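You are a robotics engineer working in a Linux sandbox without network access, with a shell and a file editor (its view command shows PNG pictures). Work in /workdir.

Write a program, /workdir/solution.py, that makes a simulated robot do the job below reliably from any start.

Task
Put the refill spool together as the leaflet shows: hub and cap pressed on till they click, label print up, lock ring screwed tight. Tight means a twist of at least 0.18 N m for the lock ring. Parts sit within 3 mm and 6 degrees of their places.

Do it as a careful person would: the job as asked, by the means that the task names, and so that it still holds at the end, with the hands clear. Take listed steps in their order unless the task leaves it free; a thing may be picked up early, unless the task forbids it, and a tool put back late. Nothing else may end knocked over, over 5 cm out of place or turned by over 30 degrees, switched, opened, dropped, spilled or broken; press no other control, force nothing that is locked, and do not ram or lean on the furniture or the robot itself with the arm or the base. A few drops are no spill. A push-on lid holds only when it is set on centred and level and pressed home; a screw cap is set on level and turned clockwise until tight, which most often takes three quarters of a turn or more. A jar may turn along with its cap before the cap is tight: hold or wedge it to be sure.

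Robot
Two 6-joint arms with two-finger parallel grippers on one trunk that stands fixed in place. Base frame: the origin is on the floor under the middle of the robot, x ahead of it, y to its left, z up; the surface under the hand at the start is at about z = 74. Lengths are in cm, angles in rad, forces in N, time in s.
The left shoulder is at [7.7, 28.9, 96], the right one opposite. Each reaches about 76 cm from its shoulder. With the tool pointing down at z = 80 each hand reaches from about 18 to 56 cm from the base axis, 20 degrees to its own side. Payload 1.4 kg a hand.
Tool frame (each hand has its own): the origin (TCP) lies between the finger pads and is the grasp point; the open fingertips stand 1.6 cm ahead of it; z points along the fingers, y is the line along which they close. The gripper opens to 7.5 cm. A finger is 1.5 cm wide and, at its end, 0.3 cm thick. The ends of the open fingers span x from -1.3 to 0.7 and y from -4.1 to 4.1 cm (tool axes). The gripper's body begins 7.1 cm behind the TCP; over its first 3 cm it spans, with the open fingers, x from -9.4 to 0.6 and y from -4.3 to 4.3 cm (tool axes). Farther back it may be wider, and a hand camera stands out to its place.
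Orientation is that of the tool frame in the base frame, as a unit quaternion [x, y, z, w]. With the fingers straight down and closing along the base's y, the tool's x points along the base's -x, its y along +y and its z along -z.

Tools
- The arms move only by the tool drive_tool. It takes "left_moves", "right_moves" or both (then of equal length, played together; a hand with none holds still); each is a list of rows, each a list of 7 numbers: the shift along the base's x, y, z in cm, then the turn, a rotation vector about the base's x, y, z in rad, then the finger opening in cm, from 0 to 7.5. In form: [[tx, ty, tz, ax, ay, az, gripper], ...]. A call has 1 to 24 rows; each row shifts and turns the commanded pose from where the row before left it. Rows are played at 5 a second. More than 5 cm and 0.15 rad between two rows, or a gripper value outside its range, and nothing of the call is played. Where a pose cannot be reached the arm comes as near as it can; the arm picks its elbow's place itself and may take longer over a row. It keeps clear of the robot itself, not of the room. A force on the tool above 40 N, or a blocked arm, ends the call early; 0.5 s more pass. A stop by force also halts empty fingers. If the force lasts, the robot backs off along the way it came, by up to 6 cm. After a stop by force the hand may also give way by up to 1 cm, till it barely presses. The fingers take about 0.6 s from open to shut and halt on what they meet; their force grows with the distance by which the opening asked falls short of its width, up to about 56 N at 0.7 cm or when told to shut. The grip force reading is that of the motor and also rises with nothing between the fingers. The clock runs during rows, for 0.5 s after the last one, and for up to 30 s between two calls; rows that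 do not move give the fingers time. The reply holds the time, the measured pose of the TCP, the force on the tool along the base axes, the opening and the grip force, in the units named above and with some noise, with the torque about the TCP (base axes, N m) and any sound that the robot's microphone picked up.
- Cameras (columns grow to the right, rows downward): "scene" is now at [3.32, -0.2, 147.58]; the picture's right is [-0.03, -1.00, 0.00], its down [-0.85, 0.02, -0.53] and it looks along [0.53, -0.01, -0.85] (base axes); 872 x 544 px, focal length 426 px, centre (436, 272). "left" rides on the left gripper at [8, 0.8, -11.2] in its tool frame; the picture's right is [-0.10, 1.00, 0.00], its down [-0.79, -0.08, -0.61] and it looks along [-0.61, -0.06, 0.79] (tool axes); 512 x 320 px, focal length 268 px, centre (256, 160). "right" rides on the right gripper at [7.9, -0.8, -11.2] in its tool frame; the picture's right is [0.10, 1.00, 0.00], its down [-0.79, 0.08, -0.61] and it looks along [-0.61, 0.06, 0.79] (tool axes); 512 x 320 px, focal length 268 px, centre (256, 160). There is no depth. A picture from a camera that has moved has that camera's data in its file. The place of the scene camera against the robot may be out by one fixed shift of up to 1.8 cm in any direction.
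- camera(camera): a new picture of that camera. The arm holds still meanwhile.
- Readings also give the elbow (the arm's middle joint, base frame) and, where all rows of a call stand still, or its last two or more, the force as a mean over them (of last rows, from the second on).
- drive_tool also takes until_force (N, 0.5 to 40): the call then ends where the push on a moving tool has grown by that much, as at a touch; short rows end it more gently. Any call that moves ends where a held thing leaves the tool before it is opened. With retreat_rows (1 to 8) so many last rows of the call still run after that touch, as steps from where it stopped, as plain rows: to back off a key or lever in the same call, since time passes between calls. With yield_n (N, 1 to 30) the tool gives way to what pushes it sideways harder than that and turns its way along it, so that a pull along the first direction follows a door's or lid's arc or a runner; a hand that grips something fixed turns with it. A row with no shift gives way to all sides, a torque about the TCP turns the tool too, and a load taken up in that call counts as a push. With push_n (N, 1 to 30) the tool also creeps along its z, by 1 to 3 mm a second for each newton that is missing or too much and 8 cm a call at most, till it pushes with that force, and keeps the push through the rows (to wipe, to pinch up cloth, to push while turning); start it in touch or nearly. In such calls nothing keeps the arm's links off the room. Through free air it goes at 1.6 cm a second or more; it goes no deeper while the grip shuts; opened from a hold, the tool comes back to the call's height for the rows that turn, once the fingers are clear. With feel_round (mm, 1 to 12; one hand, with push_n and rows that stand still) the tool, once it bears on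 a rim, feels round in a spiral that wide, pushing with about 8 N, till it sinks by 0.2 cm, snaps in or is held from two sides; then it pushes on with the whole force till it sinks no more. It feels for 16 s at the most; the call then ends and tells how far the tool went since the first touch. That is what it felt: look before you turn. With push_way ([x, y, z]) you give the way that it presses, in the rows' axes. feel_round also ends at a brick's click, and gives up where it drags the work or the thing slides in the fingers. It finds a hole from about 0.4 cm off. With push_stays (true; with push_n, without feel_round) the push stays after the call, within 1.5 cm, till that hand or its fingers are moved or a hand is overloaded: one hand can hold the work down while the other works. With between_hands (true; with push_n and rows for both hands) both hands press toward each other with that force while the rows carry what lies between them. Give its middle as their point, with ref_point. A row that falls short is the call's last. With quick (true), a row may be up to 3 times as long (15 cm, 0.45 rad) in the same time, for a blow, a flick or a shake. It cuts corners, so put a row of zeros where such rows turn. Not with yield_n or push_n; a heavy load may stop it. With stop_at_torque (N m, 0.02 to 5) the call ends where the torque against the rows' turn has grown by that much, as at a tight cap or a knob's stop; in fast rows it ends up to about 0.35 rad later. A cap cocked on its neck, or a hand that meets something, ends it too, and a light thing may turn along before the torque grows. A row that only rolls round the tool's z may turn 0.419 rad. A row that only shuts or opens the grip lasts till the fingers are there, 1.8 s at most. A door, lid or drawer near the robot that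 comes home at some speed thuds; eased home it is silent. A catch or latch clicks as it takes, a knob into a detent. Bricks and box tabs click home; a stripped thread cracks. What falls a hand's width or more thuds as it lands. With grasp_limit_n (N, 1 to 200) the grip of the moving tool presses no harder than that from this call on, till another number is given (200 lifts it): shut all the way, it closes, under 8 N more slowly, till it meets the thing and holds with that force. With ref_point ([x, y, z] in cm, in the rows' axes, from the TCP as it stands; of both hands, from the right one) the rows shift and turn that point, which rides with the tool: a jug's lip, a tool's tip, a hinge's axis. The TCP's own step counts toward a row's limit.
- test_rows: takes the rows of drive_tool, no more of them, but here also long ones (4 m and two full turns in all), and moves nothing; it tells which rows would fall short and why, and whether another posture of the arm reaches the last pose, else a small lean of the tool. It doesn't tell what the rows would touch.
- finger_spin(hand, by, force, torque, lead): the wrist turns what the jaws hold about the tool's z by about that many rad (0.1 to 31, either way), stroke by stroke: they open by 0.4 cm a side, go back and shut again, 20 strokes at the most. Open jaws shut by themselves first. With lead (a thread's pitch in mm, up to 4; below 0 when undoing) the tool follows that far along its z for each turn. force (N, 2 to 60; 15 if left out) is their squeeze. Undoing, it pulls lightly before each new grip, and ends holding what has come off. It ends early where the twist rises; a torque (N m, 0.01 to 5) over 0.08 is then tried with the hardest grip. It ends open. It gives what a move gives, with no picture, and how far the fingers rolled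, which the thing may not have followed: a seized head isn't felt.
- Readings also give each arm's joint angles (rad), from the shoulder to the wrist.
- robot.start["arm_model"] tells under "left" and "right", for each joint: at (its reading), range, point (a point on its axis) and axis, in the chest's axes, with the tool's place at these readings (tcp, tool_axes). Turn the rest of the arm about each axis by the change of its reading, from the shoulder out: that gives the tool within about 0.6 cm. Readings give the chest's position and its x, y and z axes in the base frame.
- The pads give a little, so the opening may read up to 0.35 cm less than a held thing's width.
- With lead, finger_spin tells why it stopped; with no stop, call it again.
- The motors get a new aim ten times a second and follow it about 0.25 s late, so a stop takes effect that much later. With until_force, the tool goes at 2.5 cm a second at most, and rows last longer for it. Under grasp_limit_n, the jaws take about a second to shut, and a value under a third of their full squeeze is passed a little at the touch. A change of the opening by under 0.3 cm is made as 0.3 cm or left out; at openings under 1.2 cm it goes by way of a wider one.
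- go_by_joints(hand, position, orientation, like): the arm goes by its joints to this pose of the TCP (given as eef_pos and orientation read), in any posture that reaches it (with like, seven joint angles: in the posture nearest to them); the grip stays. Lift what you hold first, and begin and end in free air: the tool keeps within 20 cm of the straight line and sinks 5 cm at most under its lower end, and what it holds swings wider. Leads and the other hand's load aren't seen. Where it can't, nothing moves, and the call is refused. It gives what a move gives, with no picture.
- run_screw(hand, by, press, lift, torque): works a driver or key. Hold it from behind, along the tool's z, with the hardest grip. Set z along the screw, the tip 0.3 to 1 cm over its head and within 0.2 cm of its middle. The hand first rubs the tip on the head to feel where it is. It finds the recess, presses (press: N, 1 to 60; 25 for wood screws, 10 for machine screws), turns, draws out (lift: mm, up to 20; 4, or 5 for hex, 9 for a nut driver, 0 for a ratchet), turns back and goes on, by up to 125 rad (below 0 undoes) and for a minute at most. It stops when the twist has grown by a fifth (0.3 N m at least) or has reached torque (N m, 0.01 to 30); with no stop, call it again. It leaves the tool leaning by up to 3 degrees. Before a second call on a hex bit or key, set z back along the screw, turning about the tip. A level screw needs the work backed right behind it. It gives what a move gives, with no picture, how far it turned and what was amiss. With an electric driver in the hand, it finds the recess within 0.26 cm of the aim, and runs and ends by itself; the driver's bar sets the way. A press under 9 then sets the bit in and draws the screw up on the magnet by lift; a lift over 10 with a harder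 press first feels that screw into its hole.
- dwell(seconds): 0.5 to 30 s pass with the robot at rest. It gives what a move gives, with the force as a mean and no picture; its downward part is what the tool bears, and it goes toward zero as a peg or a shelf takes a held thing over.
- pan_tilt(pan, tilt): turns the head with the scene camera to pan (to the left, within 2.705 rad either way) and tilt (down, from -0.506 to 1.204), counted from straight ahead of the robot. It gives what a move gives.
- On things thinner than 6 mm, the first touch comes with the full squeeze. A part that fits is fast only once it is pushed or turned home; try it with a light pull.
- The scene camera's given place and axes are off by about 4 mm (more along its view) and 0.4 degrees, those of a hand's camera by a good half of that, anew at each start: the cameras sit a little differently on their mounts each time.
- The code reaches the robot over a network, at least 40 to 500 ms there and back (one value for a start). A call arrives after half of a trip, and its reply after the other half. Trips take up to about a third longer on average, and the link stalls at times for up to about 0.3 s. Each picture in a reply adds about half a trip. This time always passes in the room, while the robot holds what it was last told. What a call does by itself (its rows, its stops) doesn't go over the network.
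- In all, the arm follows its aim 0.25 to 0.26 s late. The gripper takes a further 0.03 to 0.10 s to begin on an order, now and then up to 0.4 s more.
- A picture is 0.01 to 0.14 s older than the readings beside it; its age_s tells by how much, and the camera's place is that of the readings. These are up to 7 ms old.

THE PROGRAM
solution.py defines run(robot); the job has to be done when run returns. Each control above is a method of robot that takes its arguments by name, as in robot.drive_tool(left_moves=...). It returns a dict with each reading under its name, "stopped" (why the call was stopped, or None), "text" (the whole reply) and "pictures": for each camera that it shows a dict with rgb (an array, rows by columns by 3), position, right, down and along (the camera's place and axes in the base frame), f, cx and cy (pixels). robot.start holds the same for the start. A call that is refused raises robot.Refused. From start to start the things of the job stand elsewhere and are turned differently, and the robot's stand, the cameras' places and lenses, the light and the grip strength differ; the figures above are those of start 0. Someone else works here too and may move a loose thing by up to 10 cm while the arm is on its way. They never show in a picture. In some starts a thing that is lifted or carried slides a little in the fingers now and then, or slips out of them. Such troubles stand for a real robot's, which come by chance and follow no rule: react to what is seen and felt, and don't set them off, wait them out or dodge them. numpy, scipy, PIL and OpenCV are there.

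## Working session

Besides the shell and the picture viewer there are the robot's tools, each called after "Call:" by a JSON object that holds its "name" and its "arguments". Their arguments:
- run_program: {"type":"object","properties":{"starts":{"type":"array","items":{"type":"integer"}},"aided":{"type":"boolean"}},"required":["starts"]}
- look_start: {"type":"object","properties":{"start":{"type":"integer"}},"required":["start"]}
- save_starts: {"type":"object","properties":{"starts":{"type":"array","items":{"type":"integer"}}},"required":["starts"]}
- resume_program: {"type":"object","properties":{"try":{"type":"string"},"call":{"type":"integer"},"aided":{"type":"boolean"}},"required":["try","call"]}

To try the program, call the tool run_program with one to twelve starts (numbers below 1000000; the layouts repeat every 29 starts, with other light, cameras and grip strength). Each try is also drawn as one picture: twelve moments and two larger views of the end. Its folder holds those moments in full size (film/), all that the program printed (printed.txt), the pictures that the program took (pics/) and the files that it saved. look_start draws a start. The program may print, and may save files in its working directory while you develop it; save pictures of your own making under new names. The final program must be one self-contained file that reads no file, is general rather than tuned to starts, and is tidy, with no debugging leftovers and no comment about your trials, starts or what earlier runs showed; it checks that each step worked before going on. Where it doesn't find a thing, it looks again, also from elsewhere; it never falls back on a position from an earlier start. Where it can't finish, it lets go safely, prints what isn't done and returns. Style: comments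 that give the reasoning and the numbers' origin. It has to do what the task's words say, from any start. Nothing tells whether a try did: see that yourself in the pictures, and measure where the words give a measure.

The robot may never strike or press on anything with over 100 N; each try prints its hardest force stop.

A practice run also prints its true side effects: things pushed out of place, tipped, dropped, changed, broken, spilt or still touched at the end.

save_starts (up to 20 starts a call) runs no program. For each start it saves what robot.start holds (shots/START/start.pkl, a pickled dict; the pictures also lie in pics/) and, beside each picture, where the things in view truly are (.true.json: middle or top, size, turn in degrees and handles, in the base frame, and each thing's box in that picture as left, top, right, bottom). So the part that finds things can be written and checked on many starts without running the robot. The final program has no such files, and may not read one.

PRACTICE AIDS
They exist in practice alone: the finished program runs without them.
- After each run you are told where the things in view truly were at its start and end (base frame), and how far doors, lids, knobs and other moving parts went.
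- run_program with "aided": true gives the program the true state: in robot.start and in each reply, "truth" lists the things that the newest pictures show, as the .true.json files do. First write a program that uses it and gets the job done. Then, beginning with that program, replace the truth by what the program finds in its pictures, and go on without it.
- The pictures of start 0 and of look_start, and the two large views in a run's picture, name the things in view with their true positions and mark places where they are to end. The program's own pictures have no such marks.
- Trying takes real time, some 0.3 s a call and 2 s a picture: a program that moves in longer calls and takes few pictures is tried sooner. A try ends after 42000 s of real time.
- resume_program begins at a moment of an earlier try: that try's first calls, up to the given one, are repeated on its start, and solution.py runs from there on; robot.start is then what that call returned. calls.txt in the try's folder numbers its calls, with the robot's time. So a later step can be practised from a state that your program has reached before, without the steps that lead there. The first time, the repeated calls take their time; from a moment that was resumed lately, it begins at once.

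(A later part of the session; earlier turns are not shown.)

```bash
cd /workdir && ls && wc -l src/*.py dev/*.py
```

```text
dev
pics
runs
shots
solution.py
src
start0
   84 src/10_geom.py
  132 src/20_parts.py
  262 src/30_vision.py
  245 src/40_arm.py
  408 src/50_job.py
    5 dev/build.py
   33 dev/calsec.py
   57 dev/dbg.py
   54 dev/e1.py
   21 dev/e2.py
   17 dev/e3.py
   24 dev/kin0.py
   47 dev/lib.py
   12 dev/sheet.py
    3 dev/show.py
  121 dev/vis0.py
 1525 total
```

```bash
cd /workdir && cat src/10_geom.py src/20_parts.py src/40_arm.py
```

```text
from collections import namedtuple
from itertools import product

import cv2
import numpy as np
from scipy.spatial.transform import Rotation

UP = np.array([0., 0., 1.])


def unit(v):
    v = np.asarray(v, float)
    return v / np.maximum(np.linalg.norm(v, axis=-1, keepdims=True), 1e-9)


def turn(rotvec):
    return Rotation.from_rotvec(np.array(rotvec, float)).as_matrix()


def rotvec(R):
    return Rotation.from_matrix(R).as_rotvec()


def swing(a, b):
    """The smallest rotation that takes direction a to direction b."""
    a, b = unit(a), unit(b)
    axis = np.cross(a, b)
    return turn(unit(axis) * np.arctan2(np.linalg.norm(axis), a @ b))


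def angle(a, b):
    return float(np.arccos(np.clip(unit(a) @ unit(b), -1, 1)))


def wrap(a, period=2 * np.pi):
    return (a + period / 2) % period - period / 2


def heading(a):
    return np.array([np.cos(a), np.sin(a), 0.])


class Pose:
    """A rigid placement; A @ B chains two of them, A(points) places points."""

    def __init__(self, p=(0, 0, 0), R=None):
        self.p = np.array(p, float)
        self.R = np.eye(3) if R is None else np.array(R, float)

    def __matmul__(self, other):
        return Pose(self(other.p), self.R @ other.R)

    def __call__(self, points):
        return np.asarray(points, float) @ self.R.T + self.p

    @property
    def inv(self):
        return Pose(-self.p @ self.R, self.R.T)

    @property
    def axis(self):
        return self.R[:, 2]

    @property
    def spin(self):
        return float(np.arctan2(self.R[1, 0], self.R[0, 0]))

    def moved(self, shift):
        return Pose(self.p + shift, self.R)

    def raised(self, height):
        return self.moved(self.axis * height)

    def spun(self, a):
        return Pose(self.p, self.R @ turn(UP * a))


def polar(r, a, z):
    r, a, z = np.broadcast_arrays(r, a, z)
    return np.stack([r * np.cos(a), r * np.sin(a), z], -1).astype(float)


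def dot(a, b):
    return (a * b).sum(-1)


# ---------------------------------------------------------------------------
# The parts. All are round: each is its half section, (radius, height) in cm,
# measured from close pictures of the hand cameras.
# ---------------------------------------------------------------------------

# A flange has six windows, one every 60 degrees: radius, half angle (rad).
WINDOW = np.array([(4.0, .27), (4.35, .384), (5.4, .384), (5.8, .302)])
SECTOR = np.pi / 3


def in_window(points):
    r = np.hypot(points[..., 0], points[..., 1])
    a = abs(wrap(np.arctan2(points[..., 1], points[..., 0]), SECTOR))
    return a < np.interp(r, *WINDOW.T, left=-1, right=-1)


class Part:
    """A solid of revolution; its frame is at the middle of its underside."""

    def __init__(self, name, colour, section, creases=(), windows=False):
        self.name, self.colour = name, colour
        self.section = np.array(section, float)     # counter-clockwise
        self.creases = creases    # corners that also show by their shading
        self.windows = windows
        self.radius, self.height = self.section.max(0)
        self.faces = list(zip(self.section, np.roll(self.section, -1, 0)))
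        self.normals = np.array([unit([b[1] - a[1], a[0] - b[0]])
                                 for a, b in self.faces])

    def hides(self, points, eye):
        """Which points have this solid between them and the eye."""
        d = eye - points
        first = .06 / np.linalg.norm(d, axis=1)
        hit = np.zeros(len(points), bool)
        for (r0, z0), (r1, z1) in self.faces:
            if z0 == z1:
                t = (z0 - points[:, 2]) / np.where(d[:, 2] == 0, 1e-9, d[:, 2])
                q = points + t[:, None] * d
                r = np.hypot(q[:, 0], q[:, 1])
                on = (t > first) & (t < 1) & ((r - r0) * (r - r1) <= 0)
                hit |= on & ~in_window(q) if self.windows else on
            elif r0 or r1:
                slope = (r1 - r0) / (z1 - z0)
                r, dr = r0 + slope * (points[:, 2] - z0), slope * d[:, 2]
                a = dot(d[:, :2], d[:, :2]) - dr ** 2 + 1e-9
                b = dot(points[:, :2], d[:, :2]) - r * dr
                disc = b ** 2 - a * (dot(points[:, :2], points[:, :2]) - r ** 2)
                for sign in (-1, 1):
                    t = (sign * np.sqrt(abs(disc)) - b) / a
                    z = points[:, 2] + t * d[:, 2]
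                    hit |= ((disc > 0) & (t > first) & (t < 1)
                            & ((z - z0) * (z - z1) <= 0))
        return hit

    def edges(self, eye, windows=True):
        """Points of the edges seen from the eye: place, tangent, outward."""
        found = []
        for k, (r, z) in enumerate(self.section):
            n0, n1 = self.normals[k - 1], self.normals[k]
            if r == 0 or n0[0] * n1[1] - n0[1] * n1[0] < -.01:
                continue
            a = np.linspace(0, 2 * np.pi, int(np.clip(20 * r, 56, 120)), endpoint=False)
            at, n0, n1 = polar(r, a, z), polar(n0[0], a, n0[1]), polar(n1[0], a, n1[1])
            front0, front1 = dot(eye - at, n0) > 0, dot(eye - at, n1) > 0
            keep = (front0 != front1) | (front0 & (k in self.creases))
            found.append((at[keep], polar(1, a + np.pi / 2, 0)[keep], unit(n0 + n1)[keep]))
        far, bearing = np.hypot(eye[0], eye[1]), np.arctan2(eye[1], eye[0])
        for (r0, z0), (r1, z1) in self.faces:
            if r0 == r1 and z1 - z0 > .5 and far > 1.05 * r0:
                z = np.arange(z0 + .1, z1 - .05, .2)
                for a in bearing + np.array([-1, 1]) * np.arccos(r0 / far):
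                    found.append((polar(r0, a, z), np.tile(UP, (len(z), 1)), polar(1, a, 0 * z)))
        if self.windows and windows:
            found += self.window_edges(eye)
        at, along, out = (np.concatenate(x) for x in zip(*found))
        seen = ~self.hides(at + .03 * out, eye)
        return at[seen], along[seen], out[seen]

    @staticmethod
    def window_edges(eye):
        """A wall that faces the eye ends at the plate's underside."""
        corners = np.r_[WINDOW * [1, -1], WINDOW[::-1]]
        found = []
        for a, b in zip(corners, np.roll(corners, -1, 0)):
            n = int(np.linalg.norm(polar(*a, 0) - polar(*b, 0)) / .35)
            q = a + (np.arange(n)[:, None] + .5) / n * (b - a)
            q = np.concatenate([q + [0, k * SECTOR] for k in range(6)])
            at = polar(*q.T, 0)
            along = unit(polar(*(q + .01 * (b - a)).T, 0) - at)
            out = np.cross(UP, along)
            front = dot(eye - at, out) > 0
            at[:, 2] = np.where(front, 0, PLATE)
            found.append((at, along, unit(out + np.where(front, -1, 1)[:, None] * UP)))
        return found

    def surface(self, eye):
        """Points spread over the faces seen from the eye."""
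        a = np.arange(10) * np.pi / 5
        found = []
        for (p0, p1), n in zip(self.faces, self.normals):
            count = int(np.ceil(np.linalg.norm(p1 - p0) / 1.5 - .17))
            for k in range(count):
                r, z = p0 + (p1 - p0) * (k + .5) / count
                if not (self.windows and WINDOW[0, 0] - .3 < r < WINDOW[-1, 0] + .3):
                    at, out = polar(r, a + k, z), polar(n[0], a + k, n[1])
                    found.append((at + .02 * out)[dot(unit(eye - at), out) > .15])
        at = np.concatenate(found)
        return at[~self.hides(at, eye)]


PLATE = .4                  # thickness of a flange
LOWER = Part("lower flange", "dark", [
    (0, 0), (7, 0), (7, PLATE), (1.92, PLATE), (1.92, 1.02), (1.72, 1.2),
    (1.6, 1.2), (1.6, PLATE), (0, PLATE)], windows=True)
HUB = Part("hub", "grey", [
    (2.0, 0), (2.5, 0), (2.5, 3.42), (2.3, 3.6), (1.99, 3.6), (1.99, 5.46), (1.82, 5.6),
    (1.54, 5.6), (1.54, .85), (2.0, .85)], creases=(7,))
REFILL = Part("refill", "orange", [
    (2.58, 0), (6.0, 0), (6.2, .2), (6.2, 3.38), (6.0, 3.6), (2.89, 3.6), (2.58, 3.6)],
    creases=(5, 6))
UPPER = Part("upper flange", "dark", [
    (2.1, 0), (7, 0), (7, PLATE), (2.1, PLATE)], windows=True)
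LABEL = Part("label ring", "white", [(2.09, 0), (4.2, 0), (4.2, .2), (2.09, .2)])
RING = Part("lock ring", "blue", [(2.07, 0), (2.74, 0), (2.74, 1.4), (2.06, 1.4)], creases=(2, 3))
CARTRIDGE = Part("desiccant cartridge", "yellow", [
    (0, 0), (1.3, 0), (1.45, .15), (1.45, 4.68), (1.33, 4.8), (0, 4.8)])
CAP = Part("cap", "red", [
    (0, 0), (1.4, 0), (1.52, .12), (1.52, .6), (1.9, .6), (1.9, 1.65), (1.75, 1.8), (0, 1.8)],
    creases=(5,))
PARTS = (LOWER, HUB, REFILL, UPPER, LABEL, RING, CARTRIDGE, CAP)   # the leaflet's order


# ---------------------------------------------------------------------------
# The arms.
# ---------------------------------------------------------------------------

class Setback(Exception):
    """A step went otherwise than planned; it may be tried again."""


class Chain:
    """An arm's kinematics, from the robot's arm model."""

    def __init__(self, model, chest):
        self.used = [k for k, a in enumerate(model["axis"]) if np.linalg.norm(a) > .5]
        self.at, self.limits, points, axes = (
            np.array(model[key], float)[self.used] for key in ("at", "range", "point", "axis"))
        self.points, self.axes = chest(points), unit(axes) @ chest.R.T
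        u, _, v = np.linalg.svd(np.transpose(model["tool_axes"]))
        self.tool = chest @ Pose(model["tcp"], u @ v)

    def forward(self, q):
        """The tool's pose and the Jacobian."""
        R, t, points, axes = np.eye(3), np.zeros(3), [], []
        for axis, point, change in zip(self.axes, self.points, q - self.at):
            points.append(R @ point + t)
            axes.append(R @ axis)
            r = cv2.Rodrigues(axis * change)[0]
            t, R = t + R @ (point - r @ point), R @ r
        tool = Pose(t, R) @ self.tool
        return tool, np.c_[np.cross(axes, tool.p - points), axes].T

    def inverse(self, pose, q):
        """Joint angles for the pose, clear of their limits, or None."""
        weight = np.array([1, 1, 1, 20, 20, 20.])
        for _ in range(25):
            tool, J = self.forward(q)
            miss = np.r_[pose.p - tool.p, cv2.Rodrigues(pose.R @ tool.R.T)[0].ravel()] * weight
            if abs(miss).max() < .02:
                return q
            J = J * weight[:, None]
            d = np.linalg.solve(J.T @ J + .3 * np.eye(6), J.T @ miss)
            q = np.clip(q + d * min(1, .6 / abs(d).max()), *(self.limits + [.08, -.08]).T)
        return None


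def tool_axes(yaw, tilt=0.):
    """Fingers down, leaning by tilt toward yaw; they close level, across it."""
    return turn(UP * yaw) @ turn([0, -tilt, 0]) @ np.diag([-1., 1, -1])


# Friction keeps each joint so far (rad) behind its command, either way.
PLAY = np.array([3, 16, 7, 6, 4, 5]) / 1000


class Arm:
    def __init__(self, robot, side):
        self.robot, self.side = robot, side
        start = robot.start
        chest = Pose(start["chest position"], np.transpose(start["chest axes"]))
        self.chain = Chain(start["arm_model"][side], chest)
        # The joints' zeros are off by a degree or two each, which turns the
        # hand from its reading; flanges seen lying level tell by how much.
        self.zeros, self.zeros_cov = np.zeros(6), np.eye(6) * .03 ** 2
        self.shift = np.zeros(3)    # from its readings to the scene camera's frame
        self.mounts, self.offsets = [], []      # the camera's place on the hand
        self.note(start)
        self.grip = 7.5             # the opening last asked for
        self.lag = np.zeros(6)      # where each joint stands within its play
        self.view(start["pictures"][side])

    def note(self, reply):
        def value(name):
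            return np.array(reply[f"{self.side}_{name}"], float)
        self.read = Pose(value("eef_pos"), Rotation.from_quat(value("orientation")).as_matrix())
        self.q = value("joint angles")[self.chain.used]
        self.opening, self.force = float(value("opening")), value("wrist_force")
        self.reply = reply

    def skew(self, q):
        return turn(self.chain.forward(q)[1][3:] @ self.zeros)

    @property
    def tool(self):
        return Pose(self.read.p + self.shift, self.skew(self.q) @ self.read.R)

    @property
    def base(self):
        return self.chain.points[0] + self.shift

    def bearing(self, point):
        return np.arctan2(*(point - self.base)[1::-1])

    def joints_for(self, pose, margin=1.5):
        """Joint angles for a pose that is margin (cm) short of the reach."""
        bearing = self.bearing(pose.p)
        roll = wrap(np.arctan2(pose.R[1, 1], pose.R[0, 1]) - np.pi / 2 - bearing)
        if np.linalg.norm((pose.p - self.base)[:2]) > 72 or abs(roll) > 2.2:
            return None
        q = np.array([-bearing, .7, 1.3, 1., 1.57, roll])
        pose = Pose(pose.p - self.shift, self.skew(q).T @ pose.R)
        q = self.chain.inverse(pose.moved(heading(bearing) * margin), q)
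        return None if q is None else self.chain.inverse(pose, q)

    def in_reach(self, pose):
        """The pose, drawn in toward the shoulder as far as needed."""
        for back in range(12):
            nearer = pose.moved(-back * heading(self.bearing(pose.p)))
            if self.joints_for(nearer, .5) is not None:
                return nearer
        return pose

    def drive(self, rows, **options):
        rows = [[*map(float, row), float(self.grip)] for row in rows]
        for k in range(0, len(rows), 24):
            self.note(self.robot.drive_tool(**{self.side + "_moves": rows[k:k + 24]}, **options))
            if self.reply["stopped"]:
                break
        return self.reply["stopped"]

    def move(self, *poses, step=4.):
        """Go through the poses in straight lines."""
        at, rows, before = self.tool, [], self.q
        skew = self.skew(self.q)
        for pose in poses:
            row = np.r_[pose.p - at.p, skew.T @ rotvec(pose.R @ at.R.T)]
            n = int(max(np.linalg.norm(row[:3]) / step, np.linalg.norm(row[3:]) / .13)) + 1
            rows += [row / n] * n
            at = pose
        # A joint that turns back first has to cross its play; asking for that
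        # at once keeps the tool on its line.
        J = self.chain.forward(self.q)[1]
        asked = np.linalg.lstsq(J, np.sum(rows, 0), rcond=1e-3)[0]
        extra = (PLAY * np.sign(asked) - self.lag) * np.clip(abs(asked) / .012 - .5, 0, .8)
        stopped = self.drive([J @ extra] * int(abs(extra).max() > .001) + rows)
        went = self.q - before
        self.lag = np.where(abs(went) > .02, PLAY * np.sign(went),
                            np.clip(self.lag + extra + asked - went, -PLAY, PLAY))
        if stopped:
            raise Setback(f"the {self.side} arm was stopped: {stopped}")

    def miss(self, pose):
        tool = self.tool
        return np.linalg.norm(pose.p - tool.p), np.linalg.norm(rotvec(pose.R @ tool.R.T))

    def settle(self, pose, within=.08, tries=6):
        """The soft joints stop short, so the rest is asked for again."""
        for _ in range(tries):
            far, turned = self.miss(pose)
            if far < within and turned < within / 8:
                return True
            self.move(self.toward(pose, .65 if far < .4 else 1))
        return False

    def toward(self, pose, share):
        """Part of the way: sticking joints overshoot a small step."""
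        tool = self.tool
        return Pose(tool.p + share * (pose.p - tool.p),
                    turn(share * rotvec(pose.R @ tool.R.T)) @ tool.R)

    def rise(self, height, step=2.):
        """Straight up until the TCP is at least so high."""
        goal = self.in_reach(Pose(np.r_[self.tool.p[:2], height], self.tool.R))
        for _ in range(4):
            if self.tool.p[2] < height - .4:
                self.move(goal, step=step)

    def descend(self, goal, step=.5, push=4.):
        """Straight down to the goal or to a touch; tells how far is left."""
        free = self.force[2]
        for _ in range(20):
            left = self.tool.p[2] - goal.p[2]
            if left < .1 or self.force[2] - free > push:
                break
            aim = self.toward(goal, .6)
            aim.p[2] = goal.p[2] + max(left - step, 0)
            self.move(aim, step=1.)
        return self.tool.p[2] - goal.p[2]

    def ease(self, to=2.5):
        """Take back a command that lies deep under what the tool rests on."""
        for _ in range(8):
            if self.force[2] < to:
                break
            # The arm gives by about 1 cm for 5 N.
            rise = min(self.force[2] / 7, 4)
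            self.drive([np.r_[UP * rise / 3, 0, 0, 0]] * 3)

    def travel(self, pose, height, step=4.):
        """Up to the height, across, and down to the pose."""
        goal = self.joints_for(pose, 0)
        if goal is None:
            raise Setback("the place is out of reach")
        self.rise(height)
        a = self.tool.p
        b = self.in_reach(Pose(np.r_[pose.p[:2], max(pose.p[2], height)], pose.R)).p
        # Halfway the hand is turned as the joints would turn it, so that the
        # wrist does not take the short way round through its stop.
        middle = self.skew(self.q) @ self.chain.forward((self.q + goal) / 2)[0].R
        self.move(Pose((a + b) / 2, middle), Pose(b, pose.R), step=step)
        self.move(pose, step=min(step, 2.5))

    def set_grip(self, opening, **options):
        self.grip = float(np.clip(opening, 0, 7.5))
        self.drive(np.zeros((2, 6)), **options)

    def view(self, picture=None):
        """A picture of the hand camera, placed where the camera truly is."""
        picture = picture or self.robot.camera(camera=self.side)["pictures"][self.side]
        given = camera_pose(picture)
        empty = self.opening > 7.3 and len(self.mounts) < 9
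        if empty:
            mount = self.read.inv @ given
            self.mounts.append(np.r_[mount.p, rotvec(mount.R)])
        mount = np.median(self.mounts, 0)
        mount = Pose(mount[:3], turn(mount[3:]))
        self.read = given @ mount.inv       # the arm creeps on after its reading
        tool = self.tool
        view = View(picture, tool @ mount)
        # The camera sits some millimetres off its given place; the fingers
        # show by how much.
        if empty:
            offset, match = find_fingers(view, tool, self.opening)
            self.offsets += [offset] * int(match > .6)
        if self.offsets:
            view.pose = view.pose.moved(-tool.R @ np.median(self.offsets, 0))
        mask_gripper(view, tool, self.opening)
        return view

    def learn(self, rows, misses, noise):
        """A Kalman step for the joints' zeros: rows @ change = misses."""
        P = self.zeros_cov
        gain = P @ rows.T @ np.linalg.inv(rows @ P @ rows.T + noise ** 2 * np.eye(len(rows)))
        self.zeros, self.zeros_cov = self.zeros + gain @ misses, P - gain @ rows @ P

    def learn_level(self, axis):
        """This axis, as the camera has it, is truly upright."""
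        self.learn(self.chain.forward(self.q)[1][3:5], np.cross(axis, UP)[:2], .005)

    def learn_heading(self, q0, lever0, q1, lever1, gap):
        """A thing at rest seemed to shift by gap between two sightings; the
        levers run from the TCP to it."""
        rows = [np.cross(self.chain.forward(q)[1][3:].T, lever).T
                for q, lever in ((q0, lever0), (q1, lever1))]
        self.learn((rows[1] - rows[0])[:2], -gap[:2], .1)
```

```bash
cd /workdir && cat src/50_job.py
```

```text
# ---------------------------------------------------------------------------
# The job.
# ---------------------------------------------------------------------------

TABLE = 74.
STAND = 2.2         # the flange tray's stands, the highest thing of the trays
HIGH = 88.          # the TCP of an empty hand passes over everything so high
NIB = np.array([0, 0, TIP])       # the middle of the fingers' ends

# How each part is held: how far off its axis, its width there, the height of
# the fingertips over its underside, the opening beforehand, the squeeze (N).
Hold = namedtuple("Hold", "offset width tip opening squeeze")
HOLDS = {
    LOWER: Hold(0, 3.86, .55, 6., 200),
    HUB: Hold(0, 5., 1.8, 7.5, 200),
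    REFILL: Hold(4.3, 3.75, 2.4, 5.5, 200),
    UPPER: Hold(4.55, 4.9, 0, 6.1, 200),
    LABEL: Hold(3.15, 2.1, 0, 3.3, 12),
    RING: Hold(0, 5.48, .85, 6.8, 200),
    CARTRIDGE: Hold(0, 2.9, 3.7, 5., 20),
    CAP: Hold(0, 3.8, .9, 6., 200)}
# The height of each part's underside in the finished spool.
SEATS = {LOWER: 0, HUB: .4, REFILL: .4, UPPER: 4., LABEL: 4.4, RING: 4.6, CARTRIDGE: .4, CAP: 5.4}
CELL = .5           # the table is mapped in cells of this size, at half a tray's height
MAP = np.dstack(np.broadcast_arrays(*np.meshgrid(np.arange(20, 74, CELL), np.arange(-62, 62, CELL)), TABLE + .6))
SEEN = .45          # the least score that counts as a sighting


def hand_points(opening):
    """Points over the fingers, the gripper's body and its camera."""
    fingers = np.concatenate(sum(finger_edges(opening, np.array([TIP, .8, 0, -1.5, -3, -5])), ()))
    body = [(x, y, -7.1) for x in np.linspace(-9.4, .6, 6) for y in np.linspace(-4.3, 4.3, 5)]
    camera = [(x, y, z) for x, z in ((6, -9), (8.5, -8.5), (10.5, -10), (11, -12)) for y in (-3, -1, 1, 3)]
    return np.r_[fingers, body, camera]


def grasp(part, pose, yaw, tilt, side):
    """The tool's pose that takes the part."""
    hold, R = HOLDS[part], tool_axes(yaw, tilt)
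    # A leaning finger's end is 1.1 cm wide, so one corner hangs lower.
    nib = pose.raised(hold.tip).p + side * hold.offset * R[:, 1] + UP * .55 * abs(np.sin(tilt))
    return Pose(nib - R @ NIB, R)


def table_map(view, colour):
    """Which places of the table have the colour."""
    found = (sample(view.coloured(colour), view.project(MAP)) > .5).astype(np.uint8)
    return cv2.morphologyEx(found, cv2.MORPH_CLOSE, np.ones((3, 3)))


def level(pose):
    return Pose(pose.p, swing(pose.axis, UP) @ pose.R)


def apart(a, b):
    return float(np.linalg.norm((a.p - b.p)[:2]))


class Job:
    def __init__(self, robot):
        self.robot = robot
        self.arms = [Arm(robot, "left"), Arm(robot, "right")]
        self.arm = self.arms[0]         # the one at work; the other is parked
        self.where = {}                 # each part's pose as last seen
        self.fitted = []                # the parts of the spool so far
        self.held = None                # the part in the hand
        self.in_hand = Pose()           # its pose in the tool frame
        self.rims = np.zeros((0, 2))    # points along the trays' rims

    # -- Finding things ------------------------------------------------------

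    def park(self, arm):
        """Off to its side, where it hides nothing from the scene camera."""
        side = np.sign(arm.base[1])
        spot = Pose([25, 50 * side, 98], tool_axes(.8 * side))
        if arm.miss(spot)[0] > 4:
            arm.travel(spot, HIGH + 5)

    def use(self, arm):
        if arm is not self.arm:
            self.park(self.arm)
            self.arm = arm

    def scene(self):
        for arm in self.arms:
            self.park(arm)
        picture = self.robot.camera(camera="scene")["pictures"]["scene"]
        return View(picture, camera_pose(picture))

    def survey(self, parts):
        """Find the parts roughly, anywhere on the table within reach."""
        view = self.scene()
        for part in parts:
            def right_flange(pose):
                """Only the lower flange is closed in the middle."""
                middle = pose(polar(.8, np.arange(8.), PLATE))[None]
                return (view.share(view.coloured("dark"), middle)[0] > .5) == (part is LOWER)
            height = TABLE + {LOWER: 0, UPPER: STAND, LABEL: STAND}.get(part, .3)
            seen = view.search(part, Pose([47, 0, height]), (26, 60), [1, 1, .3, .01, .01, .3],
                               right_flange if part.windows else lambda pose: True)
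            log('survey', part, seen)
            if seen.score > SEEN:
                self.where[part] = level(seen.pose.moved(UP * (height - seen.pose.p[2])))
        trays = cv2.findContours(table_map(view, "green"), cv2.RETR_EXTERNAL, cv2.CHAIN_APPROX_NONE)[0]
        edges = np.zeros(MAP.shape[:2], np.uint8)
        cv2.polylines(edges, [np.int32(cv2.boxPoints(cv2.minAreaRect(c)).round())
                              for c in trays if cv2.contourArea(c) > 600], True, 1)
        self.rims = MAP[edges > 0][:, :2]
        return view

    def view(self, part=None):
        """A hand picture, with the load and the other parts as what may hide."""
        view = self.arm.view()
        view.solids = [(other, pose) for other, pose in self.where.items()
                       if other is not self.held and other not in self.fitted
                       and part and apart(pose, self.where[part]) < 16]
        if self.held:
            self.check_load(view)
            view.solids.append((self.held, self.arm.tool @ self.in_hand))
        return view

    def spot(self, view, part, close=False):
        """Find a part at rest in a hand picture; tells how far it has moved."""
        before = self.where[part]
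        lean = .15 if part is CAP else .01      # the cap may lean on a tray's rim
        spread = [1, 1, .4, lean, lean, .3]
        seen = view.refine(part, before, spread) if close else Sighting(before, 0.)
        for reach in (2, 12):
            if seen.score < .7:
                seen = max(seen, view.search(part, before, reach, spread), key=lambda s: s.score)
        log('spot', part, seen)
        if seen.score < SEEN:
            raise Setback(f"the {part.name} is not in sight")
        if part is LOWER and seen.score > .8:
            self.arm.learn_level(seen.pose.axis)
        self.where[part] = seen.pose if angle(seen.pose.axis, UP) > .06 else level(seen.pose)
        return apart(seen.pose, before)

    def calibrate(self, arm):
        """Learn how the hand is turned, from a flange seen from two places."""
        self.use(arm)
        part = min((LOWER, UPPER), key=lambda p: np.linalg.norm(self.where[p].p - arm.base))
        expected, last = self.where[part], None
        for side in (-1, 1, -1, 1):
            yaw = arm.bearing(self.where[part].p)
            R = tool_axes(yaw, .35)
            arm.travel(Pose(self.where[part].p - 9 * heading(yaw) + 5 * side * R[:, 1] + UP * 12, R), HIGH)
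            view, tool = arm.view(), arm.tool
            seen = view.search(part, self.where[part], 13, [1, 1, .8, .06, .06, .3])
            log('calib', part, seen)
            if seen.score < .6:
                continue
            own = tool.inv @ seen.pose
            arm.learn_level(seen.pose.axis)
            if last is not None:
                q, read, before = last
                first, second = Pose(read.p, arm.skew(q) @ read.R) @ before, Pose(arm.read.p, arm.tool.R) @ own
                if apart(first, second) < 1.5:
                    arm.learn_heading(q, first.p - read.p, arm.q, second.p - arm.read.p, second.p - first.p)
                    gap = expected.p - (arm.tool @ own).p
                    arm.shift = gap if np.linalg.norm(gap) < 3.5 else UP * gap[2]
                    self.where[part] = level(arm.tool @ own)
                    log('zeros', np.degrees(rotvec(arm.skew(arm.q))), arm.shift, second.p - first.p)
                    return
            last = arm.q, arm.read, own
            self.where[part] = level(arm.tool @ own)
        raise Setback(f"the {arm.side} hand's camera does not find the {part.name}")

    def spot_spool(self, view, close=False):
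        """Find the spool by its widest part in sight, then its hub."""
        widest = [part for part in self.fitted if part.radius > 6][-1]
        before = self.where[widest]
        view.riders = [(part, SEATS[part] - SEATS[widest]) for part in self.fitted
                       if SEATS[part] + part.height > SEATS[widest] + widest.height]
        moved = self.spot(view, widest, close)
        view.riders = []
        for part in self.fitted:
            if part is not widest:
                self.where[part] = self.where[part].moved(self.where[widest].p - before.p)
        view.solids += [(part, self.where[part]) for part in self.fitted]
        if HUB in self.fitted and widest is not LOWER:
            seen = view.refine(HUB, self.where[HUB], [.15, .15, .03, .002, .002, .01], reaches=(4, 2.5, 2))
            log('neck', HUB, seen)
            if seen.score > SEEN:
                self.where[HUB] = level(seen.pose)
        return moved

    def seat(self, part):
        """The middle of the part's underside once it is fitted."""
        guide = HUB if HUB in self.fitted else LOWER
        return self.where[guide].p + UP * (SEATS[part] - SEATS[guide])

    def check_load(self, view):
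        """See that the part is still in the hand, and how it sits there."""
        arm, part = self.arm, self.held
        seen = view.refine(part, arm.tool @ self.in_hand, [.3, .3, .3, .04, .04, .04])
        log('load', part, seen)
        if arm.opening < HOLDS[part].width - .6:
            self.held = None
            raise Setback(f"the {part.name} has slipped out of the fingers")
        if seen.score > SEEN:
            self.in_hand = arm.tool.inv @ seen.pose

    # -- Planning ------------------------------------------------------------

    def headroom(self, points, skip=(), margin=.8):
        """How far the points clear the tops of the parts under them."""
        room = 9.
        for part, pose in self.where.items():
            over = np.linalg.norm((points - pose.p)[:, :2], axis=1) < part.radius + margin
            if part not in skip and over.any():
                room = min(room, points[over, 2].min() - pose.p[2] - part.height)
        return room

    def choose_grasp(self, part, arms, shun=()):
        """The arm, yaw, tilt and side that take the part most nearly upright."""
        pose, hold, options = self.where[part], HOLDS[part], []
        points = hand_points(hold.opening)
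        for arm in arms:
            bearing = arm.bearing(pose.p)
            yaws = bearing + np.arange(-1.5, 1.6, .25)
            for yaw, side in product(yaws, (-1, 1)[:1 + (hold.offset > 0)]):
                cost = (.04 * abs(yaw - bearing) + .002 * np.linalg.norm(pose.p - arm.base)
                        + sum(.5 * (abs(wrap(yaw - other)) < .6) for other in shun))
                # Fingers that reach low keep away from the trays' rims.
                tips = grasp(part, pose, yaw, 0, side)(NIB + np.outer([-1, 1], [0, hold.opening / 2, 0]))
                if tips[0, 2] < TABLE + 1.6 and len(self.rims):
                    tips = np.r_[tips, tips.mean(0) + .7 * (tips - tips.mean(0))]
                    gap = np.linalg.norm(tips[:, None, :2] - self.rims, axis=-1).min()
                    cost += .3 * max(2.5 - gap, 0)
                options += [(cost + tilt, arm, yaw, tilt, side) for tilt in np.arange(0, .71, .07)]
        for _, arm, *way in sorted(options, key=lambda option: option[0]):
            tool = grasp(part, pose, *way)
            if (self.headroom(tool(points), [part]) > .3 and arm.joints_for(tool.moved(UP * 3), .7) is not None
                    and arm.joints_for(tool, 1) is not None):
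                return arm, way
        raise Setback(f"the {part.name} lies where no hand can take it")

    def safe_height(self, goal):
        """The lowest height of the TCP at which hand and load pass to goal."""
        start, part = self.arm.tool, self.held
        points = hand_points(self.arm.opening)
        rim = self.in_hand(polar(np.array([[.5], [1]]) * part.radius, np.arange(24) * np.pi / 12, 0))
        points, lowest = np.r_[points, rim.reshape(-1, 3)], 0
        for s in np.linspace(0, 1, 15):
            R = turn(s * rotvec(goal.R @ start.R.T)) @ start.R
            placed = Pose(np.r_[((1 - s) * start.p + s * goal.p)[:2], TABLE], R)(points)
            room = min(self.headroom(placed, [part], 2.), placed[:, 2].min() - TABLE - STAND)
            lowest = max(lowest, TABLE - room + 2)
        return lowest

    def choose_set_down(self, place, rise, spin=None):
        """How to turn the load so that the arm can lower it to the place."""
        arm, options = self.arm, []
        now = level(arm.tool @ self.in_hand)
        points = hand_points(arm.opening + 1)
        turns = np.arange(-np.pi, np.pi, .15) if spin is None else spin - now.spin + np.arange(6) * SECTOR
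        for a in turns:
            pose = Pose(place, now.spun(a).R)
            tool = pose @ self.in_hand.inv
            q = arm.joints_for(tool, 3)
            if (q is not None and arm.joints_for(tool.moved(UP * rise)) is not None
                    and self.headroom(tool(points), self.fitted + [self.held]) > 1):
                options.append((abs(q[5]) + .5 * abs(q[5] - arm.q[5]) + abs(q[4] - np.pi / 2), pose))
        if not options:
            raise Setback(f"the {self.held.name} cannot be set down there")
        return min(options, key=lambda option: option[0])[1].R

    # -- Taking and leaving --------------------------------------------------

    def pick(self, part, arms=None, shun=()):
        hold = HOLDS[part]
        for _ in range(5):
            arm, way = self.choose_grasp(part, arms or self.arms, shun)
            self.use(arm)
            tool = grasp(part, self.where[part], *way)
            arm.travel(arm.in_reach(tool.moved(UP * 8 - 2.5 * heading(way[0]))), HIGH)
            if self.spot(self.view(part), part) > 3:
                continue
            # A last look from just over it, as it may have been moved.
            over = part.height - hold.tip + 1.3
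            arm.grip = hold.opening
            arm.move(grasp(part, self.where[part], *way).moved(UP * (over + .7)), step=2)
            arm.settle(grasp(part, self.where[part], *way).moved(UP * over), .2)
            if self.spot(self.view(part), part, close=True) < .8:
                break
        else:
            raise Setback(f"the {part.name} does not stay in its place")
        goal = grasp(part, self.where[part], *way)
        arm.settle(goal.moved(UP * (over - .7)), .1)
        left = arm.descend(goal, .8)
        log('grasp', way, left, arm.tool.p - goal.p)
        if left > .35:
            raise Setback(f"the fingers were stopped above the {part.name}")
        if hold.tip == 0:
            arm.descend(goal.moved(-UP * .6), .3, 2.5)
            log('state', arm.tool.p - goal.p)
            arm.ease(1.5)
            log('state', arm.tool.p - goal.p)
        arm.set_grip(0, grasp_limit_n=7)
        log('shut')
        arm.set_grip(0, grasp_limit_n=hold.squeeze)
        log('shut')
        if abs(arm.opening - hold.width + .1) > .4:
            raise Setback(f"the fingers missed the {part.name}")
        # The closing fingers have centred it between them.
        self.held, self.in_hand = part, arm.tool.inv @ self.where[part]
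        self.in_hand.p[1] = -way[2] * hold.offset
        arm.rise(arm.tool.p[2] + 2.5, 1.)
        self.view()

    def release(self, opening):
        arm, part = self.arm, self.held
        arm.ease()
        self.where[part] = level(arm.tool @ self.in_hand)
        arm.set_grip(opening)
        self.held = None
        arm.rise(arm.tool.p[2] + 3.5, 1.)
        arm.grip = 7.5

    def free_site(self, view, part):
        """Bare table within the upright reach of both arms, or of one."""
        def distance(point):
            return np.linalg.norm((MAP - point)[..., :2], axis=-1)
        free = table_map(view, "wood")
        for other, pose in self.where.items():
            free[distance(pose.p) < other.radius + 1] = other is part
        room = cv2.distanceTransform(np.pad(free, 1), cv2.DIST_L2, 5)[1:-1, 1:-1] * CELL - part.radius
        far = np.max([distance(arm.base) for arm in self.arms], 0)
        merit = np.minimum(room, 3) + .3 * np.minimum(room, 6) - .5 * np.maximum(far - 43, 0)
        merit[room < .5] = -99
        return MAP.reshape(-1, 3)[merit.argmax()]

    def move_part(self, part, site):
        """Carry a loose part to a free place on the table."""
        self.pick(part)
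        arm = self.arm
        site = np.r_[site[:2], self.where[part].p[2]]
        goal = Pose(site, self.choose_set_down(site, 4)) @ self.in_hand.inv
        arm.travel(goal.moved(UP * 2.5), self.safe_height(goal), 2.5)
        self.view()
        arm.descend(goal.moved(-UP * 1.5))
        self.release(7.5)

    def over_spool(self, R, height, aside=0.):
        """The tool's pose that holds the load, turned as R, over the spool's
        axis; height is its underside's over its seat."""
        tool = Pose(self.seat(self.held) + UP * height, R) @ self.in_hand.inv
        return tool.moved(aside * np.sign(self.in_hand.p[1]) * unit(tool.R[:, 1] * [1, 1, 0]))

    def bring_over(self, part, spin=None):
        """Carry the load over the spool, and line it up just above it."""
        arm = self.arm
        top = max(SEATS[p] + p.height for p in self.fitted) - SEATS[part]
        for _ in range(4):
            R = self.choose_set_down(self.seat(part), top + 3, spin)
            # A wide load hides the spool, so that is seen from beside it first.
            sight = self.over_spool(R, top + 3, (part.radius + 3) * (part.radius > 4))
            arm.travel(sight, self.safe_height(sight), 2.5)
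            if self.spot_spool(self.view()) > 3:
                continue
            arm.settle(self.over_spool(R, top + 1.5), .15)
            view = self.view()
            if part.radius > 4 or self.spot_spool(view, close=True) < .5:
                return R, top
        raise Setback("the spool does not stay in its place")

    def hook(self, part):
        arm = self.arm
        R, top = self.bring_over(part, self.where[LOWER].spin if part is UPPER else None)
        away = np.sign(self.in_hand.p[1]) * unit(self.over_spool(R, 0).R[:, 1] * [1, 1, 0])
        lean = .16
        R = turn(np.cross(UP, away) * lean) @ R
        low = top + .15 - 2.1 * lean
        arm.settle(self.over_spool(R, low + 1.2, .2), .1)
        self.view()
        arm.settle(self.over_spool(R, low + .8, .2), .06)
        log('state', arm.descend(self.over_spool(R, low, .2), .3, 3))
        self.view()
        arm.settle(self.over_spool(R, low, -.2), .1, 3)
        log('state', arm.tool.p - self.over_spool(R, low, -.2).p)
        self.view()
        self.release(HOLDS[part].width + .6)

    def press(self):
        """Push harder and harder till the snap fit is heard."""
        for force in (10, 20, 30):
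            self.arm.drive(np.zeros((8, 6)), push_n=force)
            log('press')
            if "snap" in str(self.arm.reply.get("heard")):
                return True
        return False

    def inspect(self, part):
        """Look at the spool from above and see that the part sits in place."""
        arm = self.arm
        seat = self.seat(part)
        top = max(self.where[p].p[2] + p.height for p in self.fitted)
        R = tool_axes(arm.bearing(seat))
        arm.travel(Pose(np.r_[seat[:2], top + 7] + R[:, 0] * 2, R), top + 5)
        self.where[part] = Pose(seat, self.where[part].R)
        self.fitted.append(part)
        view = self.view()
        self.spot_spool(view)
        seen = view.refine(part, self.where[part], [.4, .4, .4, .05, .05, .1])
        log('inspect', part, seen, seen.pose.p - self.seat(part))
```

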